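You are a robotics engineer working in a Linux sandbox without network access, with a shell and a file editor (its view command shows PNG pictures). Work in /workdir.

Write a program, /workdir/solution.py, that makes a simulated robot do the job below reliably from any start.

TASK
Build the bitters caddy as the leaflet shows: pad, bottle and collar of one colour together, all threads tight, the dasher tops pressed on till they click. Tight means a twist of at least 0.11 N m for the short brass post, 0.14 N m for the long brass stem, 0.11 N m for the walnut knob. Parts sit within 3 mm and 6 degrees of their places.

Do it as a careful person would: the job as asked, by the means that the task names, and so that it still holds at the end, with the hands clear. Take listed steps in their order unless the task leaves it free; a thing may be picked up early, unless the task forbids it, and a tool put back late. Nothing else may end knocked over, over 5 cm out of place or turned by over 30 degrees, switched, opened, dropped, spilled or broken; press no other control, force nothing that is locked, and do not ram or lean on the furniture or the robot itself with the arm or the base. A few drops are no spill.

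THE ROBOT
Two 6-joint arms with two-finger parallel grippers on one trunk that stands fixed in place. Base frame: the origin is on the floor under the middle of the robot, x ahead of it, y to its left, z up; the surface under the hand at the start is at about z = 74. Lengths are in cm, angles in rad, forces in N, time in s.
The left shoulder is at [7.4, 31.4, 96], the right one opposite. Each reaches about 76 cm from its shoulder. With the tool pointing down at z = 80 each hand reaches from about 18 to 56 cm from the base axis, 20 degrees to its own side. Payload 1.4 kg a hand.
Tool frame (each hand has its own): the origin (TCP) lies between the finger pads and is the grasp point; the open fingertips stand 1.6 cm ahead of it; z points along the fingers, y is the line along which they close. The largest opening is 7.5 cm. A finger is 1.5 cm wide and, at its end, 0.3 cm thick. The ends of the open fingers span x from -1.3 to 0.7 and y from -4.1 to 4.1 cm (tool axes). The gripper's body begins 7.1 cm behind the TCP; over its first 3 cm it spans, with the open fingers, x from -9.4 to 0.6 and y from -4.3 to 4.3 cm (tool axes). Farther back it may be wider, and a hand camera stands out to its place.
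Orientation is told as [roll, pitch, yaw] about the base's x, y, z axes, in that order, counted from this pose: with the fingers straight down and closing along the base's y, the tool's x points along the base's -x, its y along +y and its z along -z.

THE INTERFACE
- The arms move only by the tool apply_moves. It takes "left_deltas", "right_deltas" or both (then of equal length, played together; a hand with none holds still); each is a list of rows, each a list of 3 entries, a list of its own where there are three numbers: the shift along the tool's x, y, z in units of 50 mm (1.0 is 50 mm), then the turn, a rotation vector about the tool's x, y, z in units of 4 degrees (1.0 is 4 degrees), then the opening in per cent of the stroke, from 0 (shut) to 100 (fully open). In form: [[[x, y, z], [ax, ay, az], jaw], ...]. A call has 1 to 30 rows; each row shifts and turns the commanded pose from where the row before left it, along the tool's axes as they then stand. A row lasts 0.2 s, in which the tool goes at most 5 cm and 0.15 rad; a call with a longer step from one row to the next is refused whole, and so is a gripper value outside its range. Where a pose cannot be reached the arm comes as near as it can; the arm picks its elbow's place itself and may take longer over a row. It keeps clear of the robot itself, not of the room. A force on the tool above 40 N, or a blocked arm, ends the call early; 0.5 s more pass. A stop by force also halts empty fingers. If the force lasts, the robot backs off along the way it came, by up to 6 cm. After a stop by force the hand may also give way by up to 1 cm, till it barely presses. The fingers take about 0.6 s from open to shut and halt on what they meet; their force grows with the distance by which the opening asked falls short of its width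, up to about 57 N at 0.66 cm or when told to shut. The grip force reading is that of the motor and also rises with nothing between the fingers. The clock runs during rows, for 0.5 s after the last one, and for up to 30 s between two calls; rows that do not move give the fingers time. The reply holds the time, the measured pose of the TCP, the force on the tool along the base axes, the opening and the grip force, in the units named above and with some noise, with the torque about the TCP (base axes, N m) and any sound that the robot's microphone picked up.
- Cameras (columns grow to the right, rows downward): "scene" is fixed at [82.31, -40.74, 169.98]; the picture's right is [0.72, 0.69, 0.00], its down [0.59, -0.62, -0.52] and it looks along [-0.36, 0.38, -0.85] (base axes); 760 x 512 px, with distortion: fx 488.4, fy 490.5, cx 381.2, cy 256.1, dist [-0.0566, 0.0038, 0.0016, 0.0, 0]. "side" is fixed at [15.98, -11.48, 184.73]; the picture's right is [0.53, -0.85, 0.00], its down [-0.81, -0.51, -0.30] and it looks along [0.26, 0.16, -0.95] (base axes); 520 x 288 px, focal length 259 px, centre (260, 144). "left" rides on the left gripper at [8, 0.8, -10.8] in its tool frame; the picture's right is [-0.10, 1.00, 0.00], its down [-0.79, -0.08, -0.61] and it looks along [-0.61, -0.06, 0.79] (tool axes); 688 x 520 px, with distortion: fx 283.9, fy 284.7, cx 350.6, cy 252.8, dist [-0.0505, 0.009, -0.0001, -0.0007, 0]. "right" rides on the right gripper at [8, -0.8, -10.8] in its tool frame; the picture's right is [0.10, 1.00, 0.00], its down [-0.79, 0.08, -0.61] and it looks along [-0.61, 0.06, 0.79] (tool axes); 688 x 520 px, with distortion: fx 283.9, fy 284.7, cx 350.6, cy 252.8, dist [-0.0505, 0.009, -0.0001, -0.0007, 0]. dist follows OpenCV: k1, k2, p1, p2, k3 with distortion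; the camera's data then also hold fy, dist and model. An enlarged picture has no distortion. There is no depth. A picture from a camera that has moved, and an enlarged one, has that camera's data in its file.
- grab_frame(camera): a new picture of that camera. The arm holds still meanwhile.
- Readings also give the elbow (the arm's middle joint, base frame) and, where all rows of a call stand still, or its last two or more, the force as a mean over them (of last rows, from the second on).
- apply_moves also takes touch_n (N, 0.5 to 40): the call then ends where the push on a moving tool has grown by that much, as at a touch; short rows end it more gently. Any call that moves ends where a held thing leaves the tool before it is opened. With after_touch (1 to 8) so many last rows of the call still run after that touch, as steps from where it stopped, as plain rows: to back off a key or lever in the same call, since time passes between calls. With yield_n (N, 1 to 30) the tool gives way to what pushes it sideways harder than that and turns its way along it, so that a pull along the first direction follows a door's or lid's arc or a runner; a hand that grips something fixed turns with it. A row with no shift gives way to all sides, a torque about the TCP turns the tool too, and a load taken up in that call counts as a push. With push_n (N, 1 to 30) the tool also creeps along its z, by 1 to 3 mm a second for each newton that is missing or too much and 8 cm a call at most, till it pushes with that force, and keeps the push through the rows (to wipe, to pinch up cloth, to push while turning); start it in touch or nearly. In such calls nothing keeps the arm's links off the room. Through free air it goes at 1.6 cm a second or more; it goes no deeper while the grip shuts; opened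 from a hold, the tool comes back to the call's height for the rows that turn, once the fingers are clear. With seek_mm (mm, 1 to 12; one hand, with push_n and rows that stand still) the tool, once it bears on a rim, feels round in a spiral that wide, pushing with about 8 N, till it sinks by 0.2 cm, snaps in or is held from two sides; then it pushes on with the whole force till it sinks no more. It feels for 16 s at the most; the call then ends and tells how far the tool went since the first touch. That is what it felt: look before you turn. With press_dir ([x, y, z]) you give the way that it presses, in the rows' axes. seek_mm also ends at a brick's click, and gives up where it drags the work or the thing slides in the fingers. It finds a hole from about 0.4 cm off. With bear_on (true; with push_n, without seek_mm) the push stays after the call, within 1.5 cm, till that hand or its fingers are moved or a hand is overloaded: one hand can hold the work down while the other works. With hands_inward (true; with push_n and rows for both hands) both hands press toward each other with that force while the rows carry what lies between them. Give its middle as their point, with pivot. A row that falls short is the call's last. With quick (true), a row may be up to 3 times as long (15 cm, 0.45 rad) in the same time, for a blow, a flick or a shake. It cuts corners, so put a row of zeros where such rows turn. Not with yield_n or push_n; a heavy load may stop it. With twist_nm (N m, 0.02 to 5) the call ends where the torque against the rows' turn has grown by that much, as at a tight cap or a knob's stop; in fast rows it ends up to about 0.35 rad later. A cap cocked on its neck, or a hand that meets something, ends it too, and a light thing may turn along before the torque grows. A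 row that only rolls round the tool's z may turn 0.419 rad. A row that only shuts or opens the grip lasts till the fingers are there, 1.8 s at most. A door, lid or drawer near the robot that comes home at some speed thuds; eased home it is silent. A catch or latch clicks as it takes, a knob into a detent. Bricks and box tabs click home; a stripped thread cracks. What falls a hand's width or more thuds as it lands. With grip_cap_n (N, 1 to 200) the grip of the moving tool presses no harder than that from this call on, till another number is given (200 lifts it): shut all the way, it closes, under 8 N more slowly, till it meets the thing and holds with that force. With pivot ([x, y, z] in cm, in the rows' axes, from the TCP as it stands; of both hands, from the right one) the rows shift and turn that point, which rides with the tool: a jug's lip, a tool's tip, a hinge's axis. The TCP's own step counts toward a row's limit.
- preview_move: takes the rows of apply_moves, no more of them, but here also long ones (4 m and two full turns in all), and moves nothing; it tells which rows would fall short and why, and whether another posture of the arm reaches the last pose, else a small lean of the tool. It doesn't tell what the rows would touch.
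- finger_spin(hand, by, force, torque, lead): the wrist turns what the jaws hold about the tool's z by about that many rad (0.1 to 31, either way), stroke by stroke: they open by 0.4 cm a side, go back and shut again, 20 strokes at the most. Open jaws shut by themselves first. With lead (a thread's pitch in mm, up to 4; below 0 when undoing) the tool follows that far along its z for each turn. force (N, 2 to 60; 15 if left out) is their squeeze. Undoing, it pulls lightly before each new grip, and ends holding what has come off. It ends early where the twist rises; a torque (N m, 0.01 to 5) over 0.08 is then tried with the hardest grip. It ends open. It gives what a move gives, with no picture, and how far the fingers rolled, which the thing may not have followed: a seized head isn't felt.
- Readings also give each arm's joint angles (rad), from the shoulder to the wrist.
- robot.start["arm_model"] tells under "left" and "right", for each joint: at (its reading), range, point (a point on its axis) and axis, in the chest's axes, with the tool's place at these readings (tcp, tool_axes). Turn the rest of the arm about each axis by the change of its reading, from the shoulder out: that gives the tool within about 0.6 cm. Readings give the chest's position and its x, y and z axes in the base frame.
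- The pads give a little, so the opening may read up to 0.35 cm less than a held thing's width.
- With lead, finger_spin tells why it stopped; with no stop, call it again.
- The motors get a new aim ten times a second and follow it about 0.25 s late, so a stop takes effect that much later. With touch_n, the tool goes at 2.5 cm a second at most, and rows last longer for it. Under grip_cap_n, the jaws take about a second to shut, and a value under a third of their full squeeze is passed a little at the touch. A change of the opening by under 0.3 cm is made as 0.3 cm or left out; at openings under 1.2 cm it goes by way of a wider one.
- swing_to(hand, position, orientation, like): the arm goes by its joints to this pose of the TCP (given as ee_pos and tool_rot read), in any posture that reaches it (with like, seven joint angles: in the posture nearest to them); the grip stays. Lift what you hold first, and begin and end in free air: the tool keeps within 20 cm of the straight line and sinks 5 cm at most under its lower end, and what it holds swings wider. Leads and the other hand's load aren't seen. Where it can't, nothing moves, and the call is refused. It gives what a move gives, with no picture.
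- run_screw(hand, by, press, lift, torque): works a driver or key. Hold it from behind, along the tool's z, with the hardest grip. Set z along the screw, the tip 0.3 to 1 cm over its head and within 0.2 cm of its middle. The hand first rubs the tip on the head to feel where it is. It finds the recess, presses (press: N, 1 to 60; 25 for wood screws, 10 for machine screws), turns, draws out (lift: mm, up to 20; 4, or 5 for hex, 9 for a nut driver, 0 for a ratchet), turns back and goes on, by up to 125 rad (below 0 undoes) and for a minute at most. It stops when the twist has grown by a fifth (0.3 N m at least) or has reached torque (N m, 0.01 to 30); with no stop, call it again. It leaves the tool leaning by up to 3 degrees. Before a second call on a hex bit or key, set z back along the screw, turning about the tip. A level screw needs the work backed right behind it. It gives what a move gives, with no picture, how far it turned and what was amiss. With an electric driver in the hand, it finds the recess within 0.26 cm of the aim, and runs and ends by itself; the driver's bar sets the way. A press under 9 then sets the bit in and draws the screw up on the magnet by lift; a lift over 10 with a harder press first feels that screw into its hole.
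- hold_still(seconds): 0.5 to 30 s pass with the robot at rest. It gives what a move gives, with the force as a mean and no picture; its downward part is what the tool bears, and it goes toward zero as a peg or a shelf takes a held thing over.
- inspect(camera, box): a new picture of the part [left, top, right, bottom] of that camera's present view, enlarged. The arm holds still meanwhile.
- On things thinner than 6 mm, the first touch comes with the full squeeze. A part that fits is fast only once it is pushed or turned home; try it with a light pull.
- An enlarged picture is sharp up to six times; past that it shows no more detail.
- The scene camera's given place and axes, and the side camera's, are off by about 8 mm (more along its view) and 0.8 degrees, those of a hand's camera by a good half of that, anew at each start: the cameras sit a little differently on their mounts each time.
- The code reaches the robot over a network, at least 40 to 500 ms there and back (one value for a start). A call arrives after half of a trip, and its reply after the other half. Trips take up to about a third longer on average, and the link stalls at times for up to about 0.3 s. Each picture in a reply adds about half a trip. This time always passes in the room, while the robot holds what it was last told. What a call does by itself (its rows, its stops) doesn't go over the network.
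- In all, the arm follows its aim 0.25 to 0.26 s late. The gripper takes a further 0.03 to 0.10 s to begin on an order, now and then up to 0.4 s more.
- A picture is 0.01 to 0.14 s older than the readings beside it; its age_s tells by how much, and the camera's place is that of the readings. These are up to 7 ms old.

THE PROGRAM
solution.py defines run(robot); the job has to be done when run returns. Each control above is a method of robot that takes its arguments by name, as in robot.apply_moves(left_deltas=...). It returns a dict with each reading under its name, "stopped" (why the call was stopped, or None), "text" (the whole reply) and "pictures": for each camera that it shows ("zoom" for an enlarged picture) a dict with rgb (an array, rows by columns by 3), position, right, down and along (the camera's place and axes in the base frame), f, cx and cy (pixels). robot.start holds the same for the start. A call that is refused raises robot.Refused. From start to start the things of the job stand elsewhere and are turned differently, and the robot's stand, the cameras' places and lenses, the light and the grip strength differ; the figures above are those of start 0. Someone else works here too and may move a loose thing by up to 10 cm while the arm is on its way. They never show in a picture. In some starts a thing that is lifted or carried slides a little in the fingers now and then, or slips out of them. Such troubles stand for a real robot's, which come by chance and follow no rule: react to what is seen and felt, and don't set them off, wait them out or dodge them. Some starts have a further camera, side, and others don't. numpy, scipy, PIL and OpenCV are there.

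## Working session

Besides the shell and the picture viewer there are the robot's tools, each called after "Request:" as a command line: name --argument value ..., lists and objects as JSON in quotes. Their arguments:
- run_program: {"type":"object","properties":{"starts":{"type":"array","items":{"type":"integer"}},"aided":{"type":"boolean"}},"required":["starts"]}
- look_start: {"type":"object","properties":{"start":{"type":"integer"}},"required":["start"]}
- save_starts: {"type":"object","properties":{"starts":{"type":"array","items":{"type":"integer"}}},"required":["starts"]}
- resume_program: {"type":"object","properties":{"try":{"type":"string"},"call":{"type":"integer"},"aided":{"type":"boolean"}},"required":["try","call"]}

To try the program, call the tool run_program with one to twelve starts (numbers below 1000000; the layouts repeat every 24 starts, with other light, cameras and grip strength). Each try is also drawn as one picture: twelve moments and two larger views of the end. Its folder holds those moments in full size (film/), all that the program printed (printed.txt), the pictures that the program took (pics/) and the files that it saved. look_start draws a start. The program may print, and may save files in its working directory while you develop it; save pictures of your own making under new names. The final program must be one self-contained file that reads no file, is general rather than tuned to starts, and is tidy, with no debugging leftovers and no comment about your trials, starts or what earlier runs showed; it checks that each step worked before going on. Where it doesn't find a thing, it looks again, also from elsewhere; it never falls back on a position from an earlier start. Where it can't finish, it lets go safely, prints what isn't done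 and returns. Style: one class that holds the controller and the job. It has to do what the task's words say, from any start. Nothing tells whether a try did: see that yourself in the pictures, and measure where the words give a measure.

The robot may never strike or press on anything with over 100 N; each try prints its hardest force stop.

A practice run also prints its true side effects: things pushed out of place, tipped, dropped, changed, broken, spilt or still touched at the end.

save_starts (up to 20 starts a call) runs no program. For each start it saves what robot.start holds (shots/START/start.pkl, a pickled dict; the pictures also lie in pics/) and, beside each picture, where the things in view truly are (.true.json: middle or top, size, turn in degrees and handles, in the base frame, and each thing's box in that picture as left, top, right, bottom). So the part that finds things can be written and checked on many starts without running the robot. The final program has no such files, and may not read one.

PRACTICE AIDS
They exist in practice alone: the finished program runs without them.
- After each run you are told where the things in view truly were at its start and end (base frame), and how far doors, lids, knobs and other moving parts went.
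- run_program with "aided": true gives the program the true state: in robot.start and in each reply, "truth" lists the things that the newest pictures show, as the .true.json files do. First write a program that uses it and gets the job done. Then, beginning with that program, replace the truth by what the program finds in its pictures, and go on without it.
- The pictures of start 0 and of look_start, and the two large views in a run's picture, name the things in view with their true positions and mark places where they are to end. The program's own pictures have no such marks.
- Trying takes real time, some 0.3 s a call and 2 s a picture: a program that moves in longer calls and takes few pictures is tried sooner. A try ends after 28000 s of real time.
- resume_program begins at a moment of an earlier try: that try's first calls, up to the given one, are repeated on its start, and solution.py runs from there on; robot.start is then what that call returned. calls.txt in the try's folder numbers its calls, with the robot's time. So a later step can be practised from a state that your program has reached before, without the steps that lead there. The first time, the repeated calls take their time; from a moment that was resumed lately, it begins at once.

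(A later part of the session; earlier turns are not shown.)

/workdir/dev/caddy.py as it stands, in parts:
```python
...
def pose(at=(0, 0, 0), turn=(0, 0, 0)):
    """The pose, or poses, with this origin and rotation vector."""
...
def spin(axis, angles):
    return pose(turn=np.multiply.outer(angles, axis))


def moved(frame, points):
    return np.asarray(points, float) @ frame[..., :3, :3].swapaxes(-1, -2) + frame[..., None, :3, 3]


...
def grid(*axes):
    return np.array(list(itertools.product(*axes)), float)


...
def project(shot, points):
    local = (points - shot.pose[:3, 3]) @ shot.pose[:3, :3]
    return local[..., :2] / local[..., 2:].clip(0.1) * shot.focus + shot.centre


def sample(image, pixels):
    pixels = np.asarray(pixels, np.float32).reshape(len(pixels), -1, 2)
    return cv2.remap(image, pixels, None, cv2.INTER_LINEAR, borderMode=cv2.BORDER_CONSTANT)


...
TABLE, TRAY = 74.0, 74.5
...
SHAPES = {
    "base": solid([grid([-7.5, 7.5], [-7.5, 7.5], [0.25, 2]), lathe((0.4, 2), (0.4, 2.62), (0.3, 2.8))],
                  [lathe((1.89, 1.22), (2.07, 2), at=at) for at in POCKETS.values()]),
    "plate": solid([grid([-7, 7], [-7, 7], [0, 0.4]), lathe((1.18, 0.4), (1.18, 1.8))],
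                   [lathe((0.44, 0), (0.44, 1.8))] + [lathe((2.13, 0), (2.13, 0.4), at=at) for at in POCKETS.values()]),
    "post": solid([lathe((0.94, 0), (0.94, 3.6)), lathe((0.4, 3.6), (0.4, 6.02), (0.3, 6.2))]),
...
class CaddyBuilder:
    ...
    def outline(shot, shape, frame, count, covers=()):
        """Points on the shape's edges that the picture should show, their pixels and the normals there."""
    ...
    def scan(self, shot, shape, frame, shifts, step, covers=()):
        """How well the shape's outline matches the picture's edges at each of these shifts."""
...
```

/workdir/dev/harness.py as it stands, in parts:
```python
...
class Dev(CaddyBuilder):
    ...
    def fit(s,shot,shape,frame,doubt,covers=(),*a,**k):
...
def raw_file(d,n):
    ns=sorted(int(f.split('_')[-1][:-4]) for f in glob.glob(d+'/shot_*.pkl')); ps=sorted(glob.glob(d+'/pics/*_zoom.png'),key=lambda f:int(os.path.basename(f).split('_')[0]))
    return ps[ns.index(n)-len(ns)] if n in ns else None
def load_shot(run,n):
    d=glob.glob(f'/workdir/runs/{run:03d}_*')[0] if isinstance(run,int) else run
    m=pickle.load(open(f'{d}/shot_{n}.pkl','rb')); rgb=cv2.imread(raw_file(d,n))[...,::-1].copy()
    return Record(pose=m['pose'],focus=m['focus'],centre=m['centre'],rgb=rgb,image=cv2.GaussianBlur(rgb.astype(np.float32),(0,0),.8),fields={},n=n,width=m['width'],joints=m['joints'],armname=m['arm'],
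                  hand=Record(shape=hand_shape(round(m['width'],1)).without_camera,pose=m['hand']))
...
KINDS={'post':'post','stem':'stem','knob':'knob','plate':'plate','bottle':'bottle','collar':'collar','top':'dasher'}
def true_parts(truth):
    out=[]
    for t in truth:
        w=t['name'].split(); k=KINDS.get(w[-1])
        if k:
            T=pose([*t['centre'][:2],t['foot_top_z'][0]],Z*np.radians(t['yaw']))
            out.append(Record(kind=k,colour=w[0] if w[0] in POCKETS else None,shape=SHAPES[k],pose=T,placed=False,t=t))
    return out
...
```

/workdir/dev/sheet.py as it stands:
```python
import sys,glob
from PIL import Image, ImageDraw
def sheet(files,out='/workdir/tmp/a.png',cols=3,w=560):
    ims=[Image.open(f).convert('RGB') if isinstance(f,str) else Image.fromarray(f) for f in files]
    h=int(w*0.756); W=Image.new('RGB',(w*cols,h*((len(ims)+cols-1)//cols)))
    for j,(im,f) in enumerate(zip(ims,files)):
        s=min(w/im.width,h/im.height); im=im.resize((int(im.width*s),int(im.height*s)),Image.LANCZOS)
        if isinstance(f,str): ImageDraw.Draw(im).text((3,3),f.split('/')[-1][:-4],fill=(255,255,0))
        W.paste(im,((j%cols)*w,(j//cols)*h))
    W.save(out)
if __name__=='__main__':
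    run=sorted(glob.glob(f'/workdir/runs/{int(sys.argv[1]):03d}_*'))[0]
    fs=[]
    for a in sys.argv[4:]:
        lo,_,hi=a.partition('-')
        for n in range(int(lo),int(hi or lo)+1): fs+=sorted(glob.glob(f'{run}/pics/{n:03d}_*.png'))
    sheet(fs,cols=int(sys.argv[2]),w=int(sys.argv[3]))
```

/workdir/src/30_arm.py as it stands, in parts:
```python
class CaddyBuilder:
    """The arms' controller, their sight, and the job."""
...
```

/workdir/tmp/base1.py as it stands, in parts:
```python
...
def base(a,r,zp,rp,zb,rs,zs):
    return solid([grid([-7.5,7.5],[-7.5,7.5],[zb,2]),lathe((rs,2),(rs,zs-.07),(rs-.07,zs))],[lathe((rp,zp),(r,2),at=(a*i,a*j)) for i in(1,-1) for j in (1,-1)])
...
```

Request:
run_program --starts '[24,25,27,30,31,32,33,36,41,42,44,47]' --aided true

```text
start 24: the program ran to its end; ended at 156 s after 86 calls; force stops 0; side effects: none; picture: runs/023_start24/film.png
truly, at the start (base frame, cm): marble caddy base middle [43.2, 9.0, 75.4], turned 157.0 degrees; walnut gallery plate middle [58.6, -26.2, 75.4], turned -87.0 degrees; orange bitters bottle middle [61.3, 38.3, 79.9], turned -90.0 degrees; orange neck collar middle [46.7, 47.4, 75.0], turned -41.0 degrees; red bitters bottle middle [61.3, 50.7, 79.9], turned -90.0 degrees; red neck collar middle [56.3, 30.8, 75.0], turned 93.0 degrees; green bitters bottle middle [61.3, 32.1, 79.9], turned -90.0 degrees; green neck collar middle [52.8, 50.7, 75.0], turned -90.0 degrees; blue bitters bottle middle [61.3, 44.5, 79.9], turned -90.0 degrees; blue neck collar middle [50.6, 36.5, 75.0], turned 147.0 degrees; short brass post middle [57.7, -38.2, 77.6], turned -87.0 degrees; long brass stem middle [63.2, -37.9, 78.4], turned -87.0 degrees; walnut knob middle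 [47.2, -39.3, 75.8], turned -87.0 degrees; steel dasher top middle [27.2, 38.8, 75.5], turned 37.0 degrees; steel dasher top middle [45.3, 35.2, 76.0], turned -90.0 degrees; steel dasher top middle [35.4, -24.6, 75.5], turned 101.0 degrees
truly, at the end (base frame, cm): marble caddy base middle [33.1, 1.2, 75.4], turned 137.0 degrees; walnut gallery plate middle [58.6, -26.2, 75.4], turned -87.0 degrees; orange bitters bottle middle [61.3, 38.3, 79.9], turned -90.0 degrees; orange neck collar middle [46.7, 47.4, 75.0], turned -41.0 degrees; red bitters bottle middle [61.3, 50.7, 79.9], turned -90.0 degrees; red neck collar middle [56.3, 30.8, 75.0], turned 93.0 degrees; green bitters bottle middle [61.3, 32.1, 79.9], turned -90.0 degrees; green neck collar middle [52.8, 50.7, 75.0], turned -90.0 degrees; blue bitters bottle middle [61.3, 44.5, 79.9], turned -90.0 degrees; blue neck collar middle [50.6, 36.5, 75.0], turned 147.0 degrees; short brass post middle [57.7, -38.2, 77.6], turned -87.0 degrees; long brass stem middle [63.2, -37.9, 78.4], turned -87.0 degrees; walnut knob middle [47.2, -39.3, 75.8], turned -87.0 degrees; steel dasher top middle [27.2, 38.8, 75.5], turned 37.0 degrees; steel dasher top middle [45.3, 35.2, 76.0], turned -90.0 degrees; steel dasher top middle [35.4, -24.6, 75.5], turned 101.0 degrees

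start 25: the program ran to its end; ended at 148 s after 77 calls; force stops 0; side effects: none; picture: runs/023_start25/film.png
truly, at the start (base frame, cm): marble caddy base middle [45.0, 6.4, 75.4], turned -133.0 degrees; walnut gallery plate middle [58.3, -26.1, 75.4], turned -90.0 degrees; orange bitters bottle middle [61.3, 37.9, 79.9], turned -92.0 degrees; orange neck collar middle [52.9, 44.3, 75.0], turned -92.0 degrees; red bitters bottle middle [61.6, 50.3, 79.9], turned -92.0 degrees; red neck collar middle [50.2, 31.2, 75.0], turned -80.0 degrees; green bitters bottle middle [61.1, 31.7, 79.9], turned -92.0 degrees; green neck collar middle [53.1, 50.5, 75.0], turned -92.0 degrees; blue bitters bottle middle [61.4, 44.1, 79.9], turned -92.0 degrees; blue neck collar middle [52.8, 38.1, 75.0], turned -92.0 degrees; short brass post middle [51.0, -39.1, 75.4], turned -102.0 degrees; long brass stem middle [62.3, -38.1, 78.4], turned -90.0 degrees; walnut knob middle [46.3, -38.6, 75.8], turned -90.0 degrees; steel dasher top middle [45.4, 44.5, 76.0], turned -92.0 degrees; steel dasher top middle [45.2, 35.2, 76.0], turned -92.0 degrees; steel dasher top middle [45.3, -29.4, 76.0], turned 112.0 degrees
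truly, at the end (base frame, cm): marble caddy base middle [31.9, 0.7, 75.4], turned -133.0 degrees; walnut gallery plate middle [58.3, -26.1, 75.4], turned -90.0 degrees; orange bitters bottle middle [61.3, 37.9, 79.9], turned -92.0 degrees; orange neck collar middle [52.9, 44.3, 75.0], turned -92.0 degrees; red bitters bottle middle [61.6, 50.3, 79.9], turned -92.0 degrees; red neck collar middle [50.2, 31.2, 75.0], turned -80.0 degrees; green bitters bottle middle [61.1, 31.7, 79.9], turned -92.0 degrees; green neck collar middle [53.1, 50.5, 75.0], turned -92.0 degrees; blue bitters bottle middle [61.4, 44.1, 79.9], turned -92.0 degrees; blue neck collar middle [52.8, 38.1, 75.0], turned -92.0 degrees; short brass post middle [51.0, -39.1, 75.4], turned -102.0 degrees; long brass stem middle [62.3, -38.1, 78.4], turned -90.0 degrees; walnut knob middle [46.3, -38.6, 75.8], turned -90.0 degrees; steel dasher top middle [45.4, 44.5, 76.0], turned -92.0 degrees; steel dasher top middle [45.2, 35.2, 76.0], turned -92.0 degrees; steel dasher top middle [45.3, -29.4, 76.0], turned 112.0 degrees

start 27: the program ran to its end; ended at 143 s after 79 calls; force stops 0; side effects: none; picture: runs/023_start27/film.png
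truly, at the start (base frame, cm): marble caddy base middle [52.1, 3.4, 75.4], turned 119.0 degrees; walnut gallery plate middle [58.6, -30.4, 75.4], turned -90.0 degrees; orange bitters bottle middle [61.3, 33.3, 79.9], turned -90.0 degrees; orange neck collar middle [52.8, 39.5, 75.0], turned -90.0 degrees; red bitters bottle middle [61.3, 45.7, 79.9], turned -90.0 degrees; red neck collar middle [55.8, 25.8, 75.0], turned -118.0 degrees; green bitters bottle middle [61.3, 27.1, 79.9], turned -90.0 degrees; green neck collar middle [52.8, 45.7, 75.0], turned -90.0 degrees; blue bitters bottle middle [61.3, 39.5, 79.9], turned -90.0 degrees; blue neck collar middle [50.7, 32.3, 75.0], turned -165.0 degrees; short brass post middle [52.8, -42.3, 75.4], turned 56.0 degrees; long brass stem middle [62.6, -42.4, 78.4], turned -90.0 degrees; walnut knob middle [46.6, -42.9, 75.8], turned -90.0 degrees; steel dasher top middle [46.3, 44.8, 76.0], turned -50.0 degrees; steel dasher top middle [45.3, 30.2, 76.0], turned -90.0 degrees; steel dasher top middle [45.8, -24.2, 76.0], turned -116.0 degrees
truly, at the end (base frame, cm): marble caddy base middle [31.0, 0.1, 75.4], turned 135.0 degrees; walnut gallery plate middle [58.6, -30.4, 75.4], turned -90.0 degrees; orange bitters bottle middle [61.3, 33.3, 79.9], turned -90.0 degrees; orange neck collar middle [52.8, 39.5, 75.0], turned -90.0 degrees; red bitters bottle middle [61.3, 45.7, 79.9], turned -90.0 degrees; red neck collar middle [55.8, 25.8, 75.0], turned -118.0 degrees; green bitters bottle middle [61.3, 27.1, 79.9], turned -90.0 degrees; green neck collar middle [52.8, 45.7, 75.0], turned -90.0 degrees; blue bitters bottle middle [61.3, 39.5, 79.9], turned -90.0 degrees; blue neck collar middle [50.7, 32.3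, 75.0], turned -165.0 degrees; short brass post middle [52.8, -42.3, 75.4], turned 56.0 degrees; long brass stem middle [62.6, -42.4, 78.4], turned -90.0 degrees; walnut knob middle [46.6, -42.9, 75.8], turned -90.0 degrees; steel dasher top middle [46.3, 44.8, 76.0], turned -50.0 degrees; steel dasher top middle [45.3, 30.2, 76.0], turned -90.0 degrees; steel dasher top middle [45.8, -24.2, 76.0], turned -116.0 degrees

start 30: the program ran to its end; ended at 174 s after 77 calls; force stops 0; side effects: none; picture: runs/023_start30/film.png
truly, at the start (base frame, cm): marble caddy base middle [50.7, 13.5, 75.4], turned -80.0 degrees; walnut gallery plate middle [58.3, -26.1, 75.4], turned -90.0 degrees; orange bitters bottle middle [61.3, 38.3, 79.9], turned -90.0 degrees; orange neck collar middle [51.1, 44.2, 75.0], turned -91.0 degrees; red bitters bottle middle [61.3, 50.7, 79.9], turned -90.0 degrees; red neck collar middle [48.0, 31.4, 75.0], turned 52.0 degrees; green bitters bottle middle [61.3, 32.1, 79.9], turned -90.0 degrees; green neck collar middle [52.8, 50.7, 75.0], turned -90.0 degrees; blue bitters bottle middle [57.9, 45.0, 79.9], turned -79.0 degrees; blue neck collar middle [46.3, 39.6, 75.0], turned 174.0 degrees; short brass post middle [53.9, -37.9, 75.4], turned 62.0 degrees; long brass stem middle [62.3, -38.1, 78.4], turned -90.0 degrees; walnut knob middle [46.3, -38.6, 75.8], turned -90.0 degrees; steel dasher top middle [45.3, 44.5, 76.0], turned -90.0 degrees; steel dasher top middle [46.9, 49.1, 76.0], turned 155.0 degrees; steel dasher top middle [35.5, -21.5, 75.5], turned 117.0 degrees
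truly, at the end (base frame, cm): marble caddy base middle [32.3, 0.5, 75.4], turned -45.0 degrees; walnut gallery plate middle [58.3, -26.1, 75.4], turned -90.0 degrees; orange bitters bottle middle [61.3, 38.3, 79.9], turned -90.0 degrees; orange neck collar middle [51.1, 44.2, 75.0], turned -91.0 degrees; red bitters bottle middle [61.3, 50.7, 79.9], turned -90.0 degrees; red neck collar middle [48.0, 31.4, 75.0], turned 52.0 degrees; green bitters bottle middle [61.3, 32.1, 79.9], turned -90.0 degrees; green neck collar middle [52.8, 50.7, 75.0], turned -90.0 degrees; blue bitters bottle middle [57.9, 45.0, 79.9], turned -79.0 degrees; blue neck collar middle [46.3, 39.6, 75.0], turned 174.0 degrees; short brass post middle [53.9, -37.9, 75.4], turned 62.0 degrees; long brass stem middle [62.3, -38.1, 78.4], turned -90.0 degrees; walnut knob middle [46.3, -38.6, 75.8], turned -90.0 degrees; steel dasher top middle [45.3, 44.5, 76.0], turned -90.0 degrees; steel dasher top middle [46.9, 49.1, 76.0], turned 155.0 degrees; steel dasher top middle [35.5, -21.5, 75.5], turned 117.0 degrees

start 31: the program ran to its end; ended at 136 s after 77 calls; force stops 0; side effects: none; picture: runs/023_start31/film.png
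truly, at the start (base frame, cm): marble caddy base middle [42.6, 7.0, 75.4], turned 53.0 degrees; walnut gallery plate middle [58.3, -26.1, 75.4], turned -90.0 degrees; orange bitters bottle middle [61.3, 38.3, 79.9], turned -90.0 degrees; orange neck collar middle [52.8, 44.5, 75.0], turned -90.0 degrees; red bitters bottle middle [61.3, 50.7, 79.9], turned -90.0 degrees; red neck collar middle [48.7, 30.6, 75.0], turned 44.0 degrees; green bitters bottle middle [61.3, 32.1, 79.9], turned -90.0 degrees; green neck collar middle [49.9, 50.2, 75.0], turned -165.0 degrees; blue bitters bottle middle [59.4, 44.8, 79.9], turned 22.0 degrees; blue neck collar middle [55.9, 35.0, 75.0], turned 106.0 degrees; short brass post middle [52.5, -37.9, 75.4], turned -179.0 degrees; long brass stem middle [62.3, -38.1, 78.4], turned -90.0 degrees; walnut knob middle [46.3, -38.6, 75.8], turned -90.0 degrees; steel dasher top middle [43.0, 49.2, 76.0], turned 67.0 degrees; steel dasher top middle [45.3, 35.2, 76.0], turned -90.0 degrees; steel dasher top middle [45.8, -21.6, 76.0], turned -90.0 degrees
truly, at the end (base frame, cm): marble caddy base middle [32.5, 0.4, 75.4], turned 47.0 degrees; walnut gallery plate middle [58.3, -26.1, 75.4], turned -90.0 degrees; orange bitters bottle middle [61.3, 38.3, 79.9], turned -90.0 degrees; orange neck collar middle [52.8, 44.5, 75.0], turned -90.0 degrees; red bitters bottle middle [61.3, 50.7, 79.9], turned -90.0 degrees; red neck collar middle [48.7, 30.6, 75.0], turned 44.0 degrees; green bitters bottle middle [61.3, 32.1, 79.9], turned -90.0 degrees; green neck collar middle [49.9, 50.2, 75.0], turned -165.0 degrees; blue bitters bottle middle [59.4, 44.8, 79.9], turned 22.0 degrees; blue neck collar middle [55.9, 35.0, 75.0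], turned 106.0 degrees; short brass post middle [52.5, -37.9, 75.4], turned -179.0 degrees; long brass stem middle [62.3, -38.1, 78.4], turned -90.0 degrees; walnut knob middle [46.3, -38.6, 75.8], turned -90.0 degrees; steel dasher top middle [43.0, 49.2, 76.0], turned 67.0 degrees; steel dasher top middle [45.3, 35.2, 76.0], turned -90.0 degrees; steel dasher top middle [45.8, -21.6, 76.0], turned -90.0 degrees

start 32: the program ran to its end; ended at 158 s after 90 calls; force stops 0; side effects: none; picture: runs/023_start32/film.png
truly, at the start (base frame, cm): marble caddy base middle [47.4, 2.4, 75.4], turned -42.0 degrees; walnut gallery plate middle [58.3, -26.1, 75.4], turned -90.0 degrees; orange bitters bottle middle [60.4, 36.5, 79.9], turned -99.0 degrees; orange neck collar middle [52.9, 43.9, 75.0], turned -99.0 degrees; red bitters bottle middle [62.3, 48.7, 79.9], turned -99.0 degrees; red neck collar middle [54.6, 31.7, 75.0], turned -106.0 degrees; green bitters bottle middle [59.5, 30.3, 79.9], turned -99.0 degrees; green neck collar middle [53.9, 50.0, 75.0], turned -99.0 degrees; blue bitters bottle middle [46.7, 46.5, 79.9], turned -124.0 degrees; blue neck collar middle [58.1, 42.3, 75.0], turned 170.0 degrees; short brass post middle [52.8, -39.5, 75.4], turned 140.0 degrees; long brass stem middle [62.3, -38.1, 78.4], turned -90.0 degrees; walnut knob middle [46.3, -38.6, 75.8], turned -90.0 degrees; steel dasher top middle [26.1, 45.4, 75.5], turned 53.0 degrees; steel dasher top middle [44.7, 39.1, 76.0], turned -164.0 degrees; steel dasher top middle [34.3, -30.0, 75.5], turned 97.0 degrees
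truly, at the end (base frame, cm): marble caddy base middle [33.5, -0.1, 75.4], turned -40.0 degrees; walnut gallery plate middle [58.3, -26.1, 75.4], turned -90.0 degrees; orange bitters bottle middle [60.4, 36.5, 79.9], turned -99.0 degrees; orange neck collar middle [52.9, 43.9, 75.0], turned -99.0 degrees; red bitters bottle middle [62.3, 48.7, 79.9], turned -99.0 degrees; red neck collar middle [54.6, 31.7, 75.0], turned -106.0 degrees; green bitters bottle middle [59.5, 30.3, 79.9], turned -99.0 degrees; green neck collar middle [53.9, 50.0, 75.0], turned -99.0 degrees; blue bitters bottle middle [46.7, 46.5, 79.9], turned -124.0 degrees; blue neck collar middle [58.1, 42.3, 75.0], turned 170.0 degrees; short brass post middle [52.8, -39.5, 75.4], turned 140.0 degrees; long brass stem middle [62.3, -38.1, 78.4], turned -90.0 degrees; walnut knob middle [46.3, -38.6, 75.8], turned -90.0 degrees; steel dasher top middle [26.1, 45.4, 75.5], turned 53.0 degrees; steel dasher top middle [44.7, 39.1, 76.0], turned -164.0 degrees; steel dasher top middle [34.3, -30.0, 75.5], turned 97.0 degrees

start 33: the program ran to its end; ended at 152 s after 76 calls; force stops 0; side effects: none; picture: runs/023_start33/film.png
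truly, at the start (base frame, cm): marble caddy base middle [42.9, 3.6, 75.4], turned 70.0 degrees; walnut gallery plate middle [49.3, -31.7, 75.4], turned -8.0 degrees; orange bitters bottle middle [61.3, 33.3, 79.9], turned -90.0 degrees; orange neck collar middle [52.8, 39.5, 75.0], turned -90.0 degrees; red bitters bottle middle [61.3, 45.7, 79.9], turned -90.0 degrees; red neck collar middle [55.1, 27.1, 75.0], turned 179.0 degrees; green bitters bottle middle [61.3, 27.1, 79.9], turned -90.0 degrees; green neck collar middle [54.7, 44.9, 75.0], turned 96.0 degrees; blue bitters bottle middle [61.3, 39.5, 79.9], turned -90.0 degrees; blue neck collar middle [52.8, 33.3, 75.0], turned -90.0 degrees; short brass post middle [51.5, -43.2, 75.4], turned 136.0 degrees; long brass stem middle [62.3, -43.1, 78.4], turned -90.0 degrees; walnut knob middle [46.3, -43.6, 75.8], turned -90.0 degrees; steel dasher top middle [44.2, 42.7, 76.0], turned 49.0 degrees; steel dasher top middle [45.3, 30.2, 76.0], turned -90.0 degrees; steel dasher top middle [35.1, -31.0, 75.5], turned 110.0 degrees
truly, at the end (base frame, cm): marble caddy base middle [31.9, -0.4, 75.4], turned 47.0 degrees; walnut gallery plate middle [49.3, -31.7, 75.4], turned -8.0 degrees; orange bitters bottle middle [61.3, 33.3, 79.9], turned -90.0 degrees; orange neck collar middle [52.8, 39.5, 75.0], turned -90.0 degrees; red bitters bottle middle [61.3, 45.7, 79.9], turned -90.0 degrees; red neck collar middle [55.1, 27.1, 75.0], turned 179.0 degrees; green bitters bottle middle [61.3, 27.1, 79.9], turned -90.0 degrees; green neck collar middle [54.7, 44.9, 75.0], turned 96.0 degrees; blue bitters bottle middle [61.3, 39.5, 79.9], turned -90.0 degrees; blue neck collar middle [52.8, 33.3, 75.0],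 turned -90.0 degrees; short brass post middle [51.5, -43.2, 75.4], turned 136.0 degrees; long brass stem middle [62.3, -43.1, 78.4], turned -90.0 degrees; walnut knob middle [46.3, -43.6, 75.8], turned -90.0 degrees; steel dasher top middle [44.2, 42.7, 76.0], turned 49.0 degrees; steel dasher top middle [45.3, 30.2, 76.0], turned -90.0 degrees; steel dasher top middle [35.1, -31.0, 75.5], turned 110.0 degrees

start 36: the program ran to its end; ended at 177 s after 80 calls; force stops 0; side effects: none; picture: runs/023_start36/film.png
truly, at the start (base frame, cm): marble caddy base middle [46.8, -1.8, 75.4], turned -15.0 degrees; walnut gallery plate middle [58.3, -36.1, 75.4], turned -90.0 degrees; orange bitters bottle middle [57.6, 28.2, 79.9], turned 34.0 degrees; orange neck collar middle [52.6, 34.5, 75.0], turned -89.0 degrees; red bitters bottle middle [61.0, 40.9, 79.9], turned -89.0 degrees; red neck collar middle [52.9, 22.1, 75.0], turned -89.0 degrees; green bitters bottle middle [61.4, 22.3, 79.9], turned -89.0 degrees; green neck collar middle [52.5, 40.7, 75.0], turned -89.0 degrees; blue bitters bottle middle [61.1, 34.7, 79.9], turned -89.0 degrees; blue neck collar middle [47.9, 29.7, 75.0], turned -85.0 degrees; short brass post middle [53.0, -48.6, 75.4], turned -69.0 degrees; long brass stem middle [62.3, -48.1, 78.4], turned -90.0 degrees; walnut knob middle [46.3, -48.6, 75.8], turned -90.0 degrees; steel dasher top middle [45.5, 38.0, 76.0], turned 37.0 degrees; steel dasher top middle [45.3, 25.0, 76.0], turned -89.0 degrees; steel dasher top middle [33.1, -38.0, 75.5], turned 117.0 degrees
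truly, at the end (base frame, cm): marble caddy base middle [30.5, 0.1, 75.4], turned -41.0 degrees; walnut gallery plate middle [58.3, -36.1, 75.4], turned -90.0 degrees; orange bitters bottle middle [57.6, 28.2, 79.9], turned 34.0 degrees; orange neck collar middle [52.6, 34.5, 75.0], turned -89.0 degrees; red bitters bottle middle [61.0, 40.9, 79.9], turned -89.0 degrees; red neck collar middle [52.9, 22.1, 75.0], turned -89.0 degrees; green bitters bottle middle [61.4, 22.3, 79.9], turned -89.0 degrees; green neck collar middle [52.5, 40.7, 75.0], turned -89.0 degrees; blue bitters bottle middle [61.1, 34.7, 79.9], turned -89.0 degrees; blue neck collar middle [47.9, 29.7, 75.0], turned -85.0 degrees; short brass post middle [53.0, -48.6, 75.4], turned -69.0 degrees; long brass stem middle [62.3, -48.1, 78.4], turned -90.0 degrees; walnut knob middle [46.3, -48.6, 75.8], turned -90.0 degrees; steel dasher top middle [45.5, 38.0, 76.0], turned 37.0 degrees; steel dasher top middle [45.3, 25.0, 76.0], turned -89.0 degrees; steel dasher top middle [33.1, -38.0, 75.5], turned 117.0 degrees

start 41: the program ran to its end; ended at 153 s after 77 calls; force stops 0; side effects: none; picture: runs/023_start41/film.png
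truly, at the start (base frame, cm): marble caddy base middle [45.9, 16.6, 75.4], turned -168.0 degrees; walnut gallery plate middle [58.1, -14.8, 75.4], turned -91.0 degrees; orange bitters bottle middle [61.4, 48.1, 79.9], turned -89.0 degrees; orange neck collar middle [50.3, 55.2, 75.0], turned -34.0 degrees; red bitters bottle middle [61.3, 60.5, 79.9], turned -89.0 degrees; red neck collar middle [53.0, 41.9, 75.0], turned -89.0 degrees; green bitters bottle middle [61.5, 41.9, 79.9], turned -89.0 degrees; green neck collar middle [52.8, 60.4, 75.0], turned -89.0 degrees; blue bitters bottle middle [61.4, 54.3, 79.9], turned -89.0 degrees; blue neck collar middle [52.9, 48.1, 75.0], turned -89.0 degrees; short brass post middle [58.0, -27.6, 75.4], turned 119.0 degrees; long brass stem middle [61.9, -26.8, 78.4], turned -91.0 degrees; walnut knob middle [45.9, -27.1, 75.8], turned -91.0 degrees; steel dasher top middle [45.4, 54.2, 76.0], turned -89.0 degrees; steel dasher top middle [45.5, 44.9, 76.0], turned -89.0 degrees; steel dasher top middle [43.4, -10.3, 76.0], turned 63.0 degrees
truly, at the end (base frame, cm): marble caddy base middle [31.9, 1.2, 75.4], turned -140.0 degrees; walnut gallery plate middle [58.1, -14.8, 75.4], turned -91.0 degrees; orange bitters bottle middle [61.4, 48.1, 79.9], turned -89.0 degrees; orange neck collar middle [50.3, 55.2, 75.0], turned -34.0 degrees; red bitters bottle middle [61.3, 60.5, 79.9], turned -89.0 degrees; red neck collar middle [53.0, 41.9, 75.0], turned -89.0 degrees; green bitters bottle middle [61.5, 41.9, 79.9], turned -89.0 degrees; green neck collar middle [52.8, 60.4, 75.0], turned -89.0 degrees; blue bitters bottle middle [61.4, 54.3, 79.9], turned -89.0 degrees; blue neck collar middle [52.9, 48.1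, 75.0], turned -89.0 degrees; short brass post middle [58.0, -27.6, 75.4], turned 119.0 degrees; long brass stem middle [61.9, -26.8, 78.4], turned -91.0 degrees; walnut knob middle [45.9, -27.1, 75.8], turned -91.0 degrees; steel dasher top middle [45.4, 54.2, 76.0], turned -89.0 degrees; steel dasher top middle [45.5, 44.9, 76.0], turned -89.0 degrees; steel dasher top middle [43.4, -10.3, 76.0], turned 63.0 degrees

start 42: the program ran to its end; ended at 204 s after 89 calls; force stops 0; side effects: none; picture: runs/023_start42/film.png
truly, at the start (base frame, cm): marble caddy base middle [47.1, 1.9, 75.4], turned 141.0 degrees; walnut gallery plate middle [58.3, -26.1, 75.4], turned -90.0 degrees; orange bitters bottle middle [61.3, 38.3, 79.9], turned -90.0 degrees; orange neck collar middle [52.8, 44.5, 75.0], turned -90.0 degrees; red bitters bottle middle [61.3, 50.7, 79.9], turned -90.0 degrees; red neck collar middle [50.7, 30.7, 75.0], turned -71.0 degrees; green bitters bottle middle [61.3, 32.1, 79.9], turned -90.0 degrees; green neck collar middle [52.8, 50.7, 75.0], turned -90.0 degrees; blue bitters bottle middle [58.5, 45.1, 79.9], turned 99.0 degrees; blue neck collar middle [55.9, 37.1, 75.0], turned -112.0 degrees; short brass post middle [52.6, -38.5, 75.4], turned -125.0 degrees; long brass stem middle [62.3, -38.1, 78.4], turned -90.0 degrees; walnut knob middle [46.3, -38.6, 75.8], turned -90.0 degrees; steel dasher top middle [45.3, 44.5, 76.0], turned -90.0 degrees; steel dasher top middle [45.3, 35.2, 76.0], turned -90.0 degrees; steel dasher top middle [35.7, -19.9, 75.5], turned -86.0 degrees
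truly, at the end (base frame, cm): marble caddy base middle [32.4, 0.3, 75.4], turned 137.0 degrees; walnut gallery plate middle [58.3, -26.1, 75.4], turned -90.0 degrees; orange bitters bottle middle [61.3, 38.3, 79.9], turned -90.0 degrees; orange neck collar middle [52.8, 44.5, 75.0], turned -90.0 degrees; red bitters bottle middle [61.3, 50.7, 79.9], turned -90.0 degrees; red neck collar middle [50.7, 30.7, 75.0], turned -71.0 degrees; green bitters bottle middle [61.3, 32.1, 79.9], turned -90.0 degrees; green neck collar middle [52.8, 50.7, 75.0], turned -90.0 degrees; blue bitters bottle middle [58.5, 45.1, 79.9], turned 99.0 degrees; blue neck collar middle [55.9, 37.1, 75.0], turned -112.0 degrees; short brass post middle [52.6, -38.5, 75.4], turned -125.0 degrees; long brass stem middle [62.3, -38.1, 78.4], turned -90.0 degrees; walnut knob middle [46.3, -38.6, 75.8], turned -90.0 degrees; steel dasher top middle [45.3, 44.5, 76.0], turned -90.0 degrees; steel dasher top middle [45.3, 35.2, 76.0], turned -90.0 degrees; steel dasher top middle [35.7, -19.9, 75.5], turned -86.0 degrees

start 44: the program ran to its end; ended at 155 s after 79 calls; force stops 0; side effects: none; picture: runs/023_start44/film.png
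truly, at the start (base frame, cm): marble caddy base middle [54.1, 1.4, 75.4], turned -34.0 degrees; walnut gallery plate middle [58.9, -29.4, 75.4], turned -94.0 degrees; orange bitters bottle middle [61.3, 33.3, 79.9], turned -90.0 degrees; orange neck collar middle [52.8, 39.5, 75.0], turned -90.0 degrees; red bitters bottle middle [61.3, 45.7, 79.9], turned -90.0 degrees; red neck collar middle [50.9, 25.8, 75.0], turned -95.0 degrees; green bitters bottle middle [61.3, 27.1, 79.9], turned -90.0 degrees; green neck collar middle [52.8, 45.7, 75.0], turned -90.0 degrees; blue bitters bottle middle [61.3, 39.5, 79.9], turned -90.0 degrees; blue neck collar middle [49.5, 30.9, 75.0], turned 93.0 degrees; short brass post middle [48.9, -24.9, 75.4], turned 118.0 degrees; long brass stem middle [61.1, -42.8, 78.4], turned -93.0 degrees; walnut knob middle [45.1, -42.6, 75.8], turned -93.0 degrees; steel dasher top middle [29.8, 44.6, 75.5], turned -174.0 degrees; steel dasher top middle [45.3, 30.2, 76.0], turned -90.0 degrees; steel dasher top middle [35.1, -26.4, 75.5], turned 57.0 degrees
truly, at the end (base frame, cm): marble caddy base middle [32.5, 0.0, 75.4], turned -43.0 degrees; walnut gallery plate middle [58.9, -29.4, 75.4], turned -94.0 degrees; orange bitters bottle middle [61.3, 33.3, 79.9], turned -90.0 degrees; orange neck collar middle [52.8, 39.5, 75.0], turned -90.0 degrees; red bitters bottle middle [61.3, 45.7, 79.9], turned -90.0 degrees; red neck collar middle [50.9, 25.8, 75.0], turned -95.0 degrees; green bitters bottle middle [61.3, 27.1, 79.9], turned -90.0 degrees; green neck collar middle [52.8, 45.7, 75.0], turned -90.0 degrees; blue bitters bottle middle [61.3, 39.5, 79.9], turned -90.0 degrees; blue neck collar middle [49.5, 30.9, 75.0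], turned 93.0 degrees; short brass post middle [48.9, -24.9, 75.4], turned 118.0 degrees; long brass stem middle [61.1, -42.8, 78.4], turned -93.0 degrees; walnut knob middle [45.1, -42.6, 75.8], turned -93.0 degrees; steel dasher top middle [29.8, 44.6, 75.5], turned -174.0 degrees; steel dasher top middle [45.3, 30.2, 76.0], turned -90.0 degrees; steel dasher top middle [35.1, -26.4, 75.5], turned 57.0 degrees

start 47: the program ran to its end; ended at 155 s after 78 calls; force stops 0; side effects: none; picture: runs/023_start47/film.png
truly, at the start (base frame, cm): marble caddy base middle [48.6, 13.1, 75.4], turned -118.0 degrees; walnut gallery plate middle [58.1, -28.9, 75.4], turned -92.0 degrees; orange bitters bottle middle [61.3, 38.3, 79.9], turned -90.0 degrees; orange neck collar middle [52.8, 44.5, 75.0], turned -90.0 degrees; red bitters bottle middle [61.3, 50.7, 79.9], turned -90.0 degrees; red neck collar middle [52.8, 32.1, 75.0], turned -90.0 degrees; green bitters bottle middle [61.3, 32.1, 79.9], turned -90.0 degrees; green neck collar middle [52.8, 50.7, 75.0], turned -90.0 degrees; blue bitters bottle middle [61.3, 44.5, 79.9], turned -90.0 degrees; blue neck collar middle [52.8, 38.3, 75.0], turned -90.0 degrees; short brass post middle [51.8, -42.2, 75.4], turned 38.0 degrees; long brass stem middle [61.7, -41.1, 78.4], turned -92.0 degrees; walnut knob middle [45.7, -41.0, 75.8], turned -92.0 degrees; steel dasher top middle [42.3, 49.2, 76.0], turned 99.0 degrees; steel dasher top middle [45.3, 35.2, 76.0], turned -90.0 degrees; steel dasher top middle [35.1, -26.4, 75.5], turned 73.0 degrees
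truly, at the end (base frame, cm): marble caddy base middle [32.8, 1.3, 75.4], turned -134.0 degrees; walnut gallery plate middle [58.1, -28.9, 75.4], turned -92.0 degrees; orange bitters bottle middle [61.3, 38.3, 79.9], turned -90.0 degrees; orange neck collar middle [52.8, 44.5, 75.0], turned -90.0 degrees; red bitters bottle middle [61.3, 50.7, 79.9], turned -90.0 degrees; red neck collar middle [52.8, 32.1, 75.0], turned -90.0 degrees; green bitters bottle middle [61.3, 32.1, 79.9], turned -90.0 degrees; green neck collar middle [52.8, 50.7, 75.0], turned -90.0 degrees; blue bitters bottle middle [61.3, 44.5, 79.9], turned -90.0 degrees; blue neck collar middle [52.8, 38.3, 75.0], turned -90.0 degrees; short brass post middle [51.8, -42.2, 75.4], turned 38.0 degrees; long brass stem middle [61.7, -41.1, 78.4], turned -92.0 degrees; walnut knob middle [45.7, -41.0, 75.8], turned -92.0 degrees; steel dasher top middle [42.3, 49.2, 76.0], turned 99.0 degrees; steel dasher top middle [45.3, 35.2, 76.0], turned -90.0 degrees; steel dasher top middle [35.1, -26.4, 75.5], turned 73.0 degrees
```

```bash
cd /workdir; grep -h "views" runs/023_*/log.txt; cat runs/023_start24/log.txt | tail -9; cat runs/023_*/printed.txt
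```

```text
[68] views [10, 6] rms [0.52 0.76 0.79 0.13 0.11 0.14] max [1.35 1.49 1.38 0.26 0.22 0.32] base [ 32.953   1.349  74.      0.      0.    138.143]
[59] views [10, 6] rms [0.52 0.6  1.03 0.18 0.14 0.15] max [1.49 1.22 2.73 0.49 0.28 0.35] base [  32.017    0.634   74.      -0.      -0.    -132.948]
[61] views [10, 6] rms [0.5  0.52 0.46 0.09 0.13 0.14] max [1.46 1.01 1.27 0.18 0.24 0.27] base [ 31.491  -0.005  74.      0.      0.    135.471]
[59] views [10, 6] rms [0.46 0.7  0.82 0.11 0.12 0.16] max [1.42 1.28 1.76 0.23 0.27 0.35] base [ 32.191   0.412  74.      0.      0.    -44.647]
[59] views [10, 6] rms [0.49 0.67 0.97 0.11 0.09 0.15] max [1.75 1.15 2.1  0.22 0.22 0.34] base [32.119  0.812 74.     0.     0.    47.105]
[72] views [8, 5] rms [0.37 0.49 0.54 0.14 0.12 0.16] max [0.86 0.82 1.19 0.38 0.29 0.25] base [ 32.446   0.219  74.      0.      0.    -39.167]
[58] views [10, 6] rms [0.52 0.77 0.99 0.17 0.12 0.16] max [1.69 1.58 2.01 0.43 0.32 0.34] base [31.761  0.218 74.     0.     0.    47.16 ]
[62] views [10, 7] rms [0.55 0.61 0.65 0.11 0.14 0.16] max [1.59 1.22 1.93 0.22 0.35 0.33] base [ 31.364  -0.693  74.      0.     -0.    -42.295]
[59] views [11, 7] rms [0.55 0.89 0.94 0.17 0.11 0.2 ] max [1.65 2.2  2.76 0.42 0.25 0.48] base [  32.162    1.299   74.      -0.      -0.    -139.085]
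[71] views [11, 6] rms [0.66 0.59 0.67 0.14 0.1  0.14] max [1.96 1.06 2.04 0.27 0.17 0.28] base [ 31.219   0.342  74.      0.      0.    135.849]
[61] views [10, 7] rms [0.38 0.67 0.73 0.1  0.15 0.17] max [1.29 1.31 1.68 0.18 0.29 0.29] base [ 32.003  -0.239  74.      0.     -0.    -42.927]
[60] views [10, 7] rms [0.41 0.73 0.75 0.08 0.13 0.17] max [1.19 1.54 1.5  0.17 0.28 0.29] base [  32.058    1.035   74.      -0.      -0.    -133.599]
[69] (35, -22) True [ 28.984 -22.696  99.948 -22.971 172.082   1.342] [0.283 0.004 1.714 1.367 1.563 0.033]
[71] (57, -20) True [ 46.019 -21.394  97.961 -15.326 157.99    2.788] [0.2   0.413 1.312 1.1   1.567 0.021]
[73] (57, -42) True [ 46.248 -38.722  97.901  19.15  158.214  -3.949] [-0.209  0.433  1.284  1.118  1.58   0.044]
[75] (35, -44) True [ 30.035 -40.616  99.772  39.609 169.237  -2.229] [-0.406  0.084  1.638  1.365  1.568  0.068]
[78] (33, 28) True [  30.969   27.33    99.246   -6.935 -179.818   -0.146] [0.084 0.043 1.715 1.296 1.505 0.016]
[80] (55, 28) True [ 47.448  27.465  98.286   3.661 165.915   0.106] [0.051 0.464 1.208 1.136 1.51  0.015]
[82] (55, 50) True [ 48.159  46.388  98.177 -31.407 163.377   4.08 ] [-0.39   0.683  0.867  1.261  1.503 -0.   ]
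[84] (33, 50) True [  31.616   47.955   99.248   55.354 -170.486   -0.345] [-0.641  0.327  1.378  1.359  1.512 -0.004]
[86] ===== surveyed t=156 cpu=7
```

```bash
cd /workdir/dev; python3 - <<'E'
from harness import *
from sheet import sheet
fs=[]
for st in (32,41):
    d=f'/workdir/runs/023_start{st}'
    for n in pickle.load(open(d+'/truths.pkl','rb')): fs.append(raw_file(d,n))
sheet(fs,cols=4,w=480)
print([t for t in pickle.load(open(d+'/truth0.pkl','rb')) if 'post' in t['name']])
E
```

```text
[{'name': 'short brass post', 'centre': [58.0, -27.6, 75.4], 'size': [1.9, 1.9, 6.2], 'yaw': 119.0, 'tilt': 90, 'foot_top_z': [74.5, 76.4]}]
```

View /workdir/tmp/a.png

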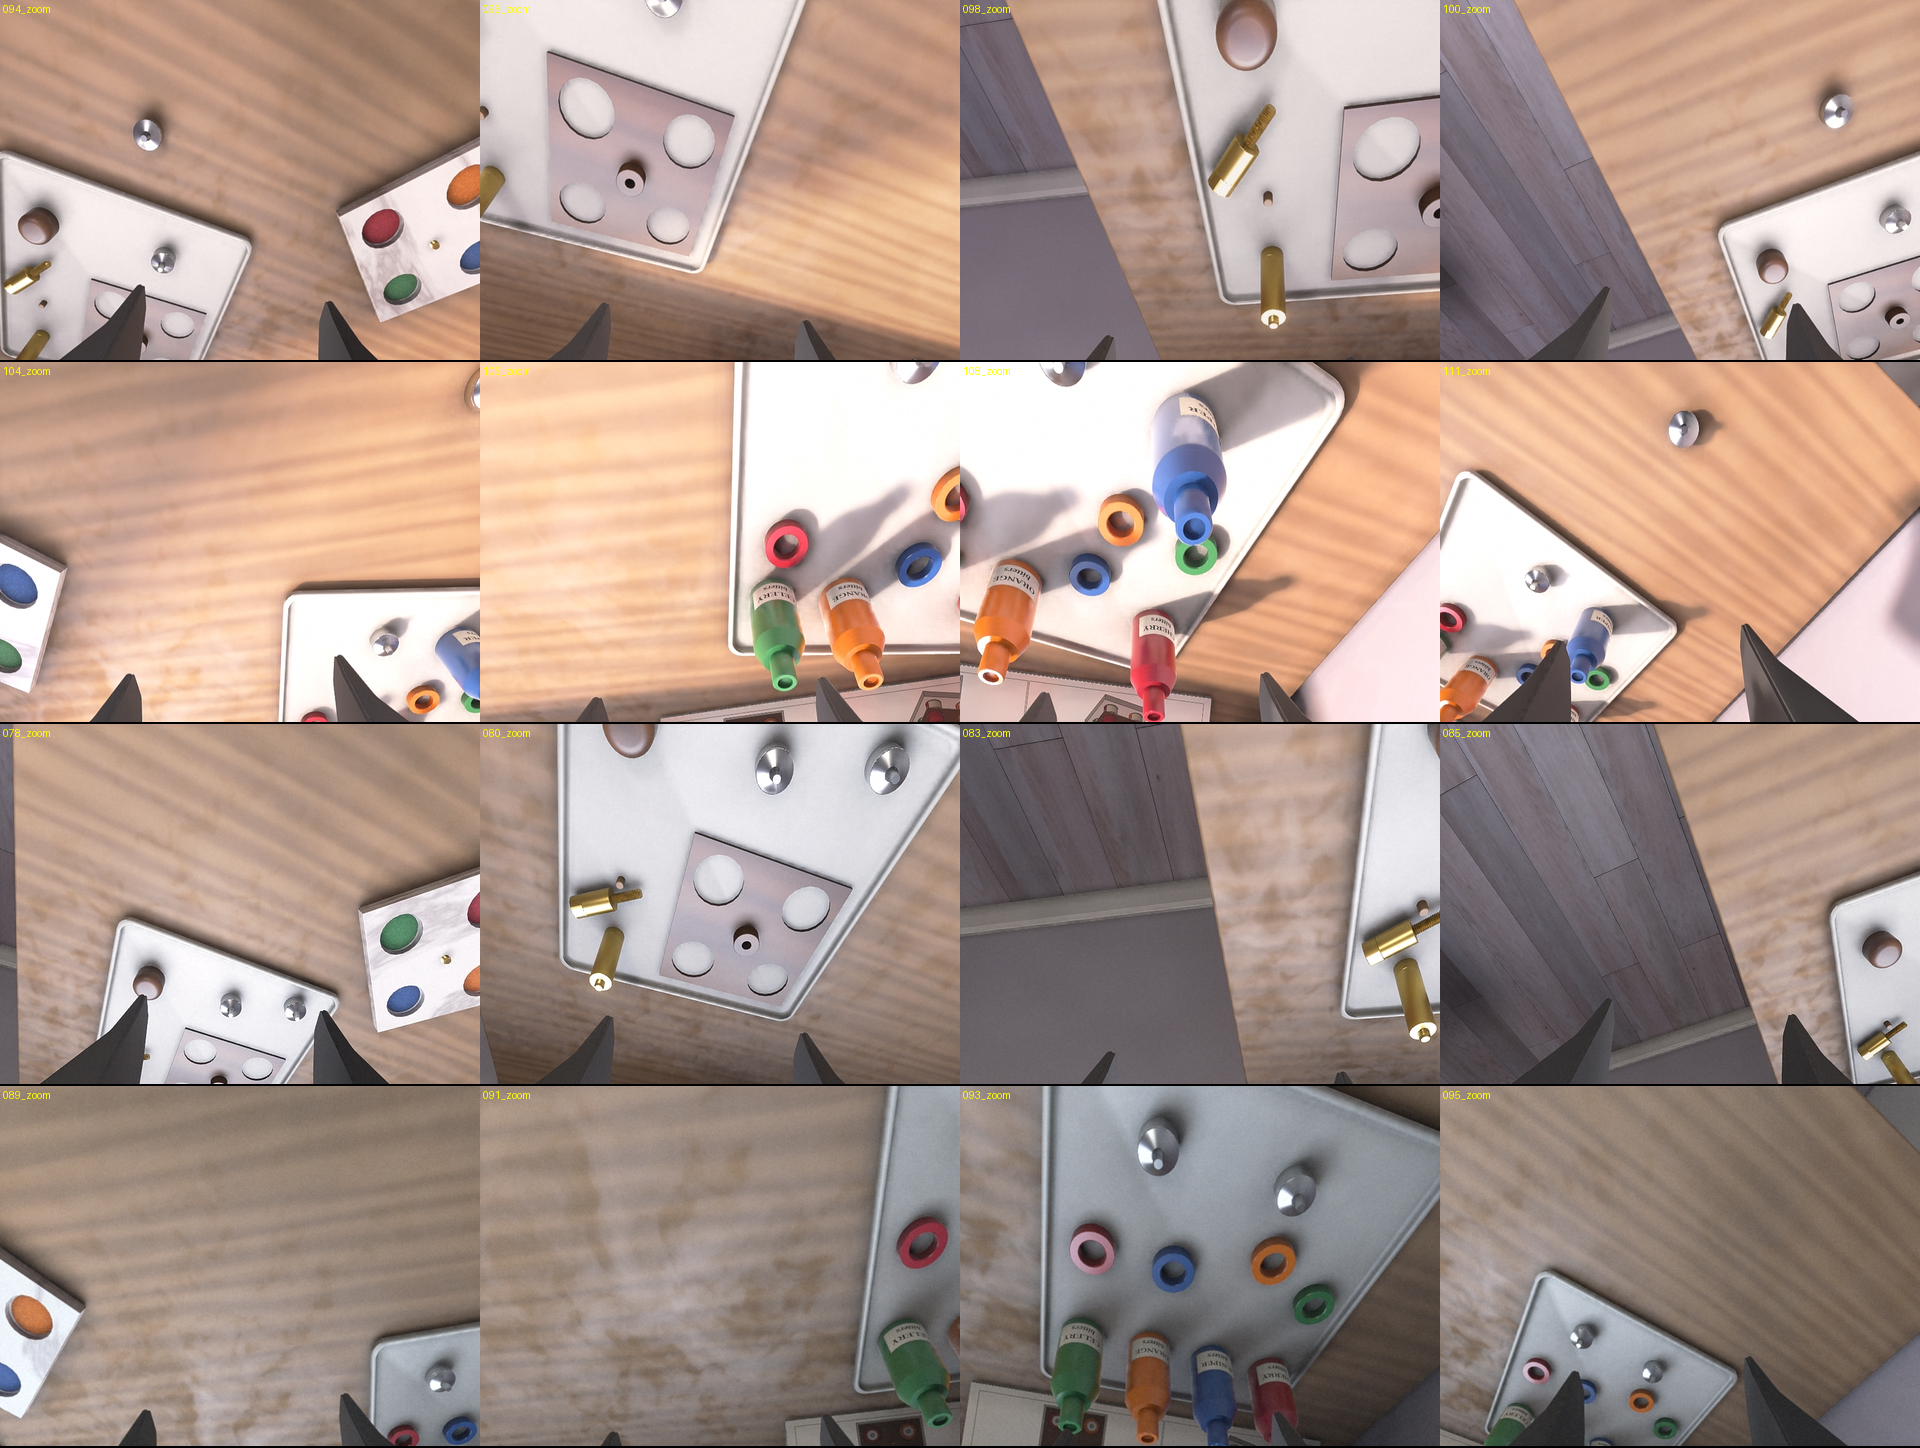

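```bash
cd /workdir; cat > tmp/det.py <<'E'
import sys; sys.path.insert(0,'/workdir/dev')
from harness import *
def rests(kind,lying):
    shape=SHAPES[kind]
    turns=spin(Z,np.arange(18)*np.pi/36) if kind=='plate' else np.eye(4)[None]
    if lying:
        turns=spin(Z,np.arange(36)*np.pi/18)@pose(shape.cloud[:,0].max()*Z,Y*np.pi/2)@pose(-shape.middle)
    return turns
def cands(B,shot,kind,lying,covers):
    shape=SHAPES[kind]; tiles=grid(np.arange(20,75,7),np.arange(-63,71,7),[TRAY-.25]); px=project(shot,tiles)
    tiles=tiles[((px>-20)&(px<np.array(shot.rgb.shape[1::-1])+20)).all(1)&(norm(tiles-shot.pose[:3,3],axis=1)<55)]
    shifts=grid(*[np.arange(-14,15)*.25]*2,[0]); out=[]
    for t in tiles:
        R=rests(kind,lying); S=np.array([B.scan(shot,shape,pose(t)@r,shifts,.25,covers) for r in R]); best=S.max(0).astype(np.float32).reshape(29,29)
        for i in np.flatnonzero((best==cv2.dilate(best,np.ones((11,11))))&(best>.15)):
            out.append((best.flat[i],pose(t+shifts[i])@R[S[:,i].argmax()]))
    return sorted(out,key=lambda c:-c[0])[:10]
if __name__=='__main__':
  rows=[]
  for st in map(int,sys.argv[2:]):
    run=f'/workdir/runs/023_start{st}'; B=CaddyBuilder.__new__(CaddyBuilder); B.__dict__.update(pickle.load(open(sorted(glob.glob(run+'/state_*.pkl'))[-1],'rb'))); B.base.shape=SHAPES['base']
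    tr=pickle.load(open(run+'/truths.pkl','rb')); T={}
    for L in [pickle.load(open(run+'/truth0.pkl','rb')),*tr.values()]:
        for t in L: T[(t['name'],round(t['centre'][0]),round(t['centre'][1]))]=t
    TP=true_parts(T.values()); t0=time.time()
    for n in tr:
        shot=load_shot(run,n); cov=[shot.hand,B.base]; hsv=None
        for kind,ly in [(k,0) for k in KINDS.values()]+[('post',1)]:
            for sc,F in cands(B,shot,kind,ly,cov):
                sh=SHAPES[kind]; F2,share=B.fit(shot,sh,F,[.5,.5,.3,.008,.008,.1 if ly or kind=='plate' else .001],cov,pose(moved(F,[sh.middle])[0]))
                P,uv,_=B.outline(shot,sh,F2,200,cov)
                if len(P)<10: continue
                vis=len(P)/len(B.outline(Record(pose=shot.pose,focus=shot.focus,centre=shot.centre+2000,image=np.zeros((5000,5000,0))),sh,F2,200)[0])
                col=sample(shot.image,project(shot,moved(F2@np.diag([.8,.8,1,1])@inv(F2),P)))[:,0]
                c=moved(F2,[sh.middle])[0]; m=min(TP,key=lambda p:norm(p.t['centre'][:2]-c[:2])); dist=norm(m.t['centre'][:2]-c[:2])
                rows.append(dict(st=st,n=n,kind=kind,ly=ly,sc=sc,share=share,vis=vis,col=col,pose=F2,c=c,near=m.t['name'],nk=m.kind,nc=m.colour,dist=dist,good=m.kind==kind and dist<1.8 and (m.t['tilt']>45)==ly))
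    print(st,len(TP),time.time()-t0,flush=True)
  pickle.dump(rows,open(f'tmp/det{sys.argv[1]}.pkl','wb'))
E
(python3 tmp/det.py 0 24 25 27 30 31 32 & python3 tmp/det.py 1 33 36 41 42 44 47; wait)
```

```text
33 15 85.5311713218689
24 15 87.49313187599182
36 15 91.05025720596313
25 15 93.06808876991272
41 15 90.80167937278748
27 15 92.3160343170166
42 15 90.8528106212616
30 15 89.09188294410706
44 15 86.22176957130432
31 15 82.83615398406982
47 15 90.396000623703
32 15 91.19713425636292
```

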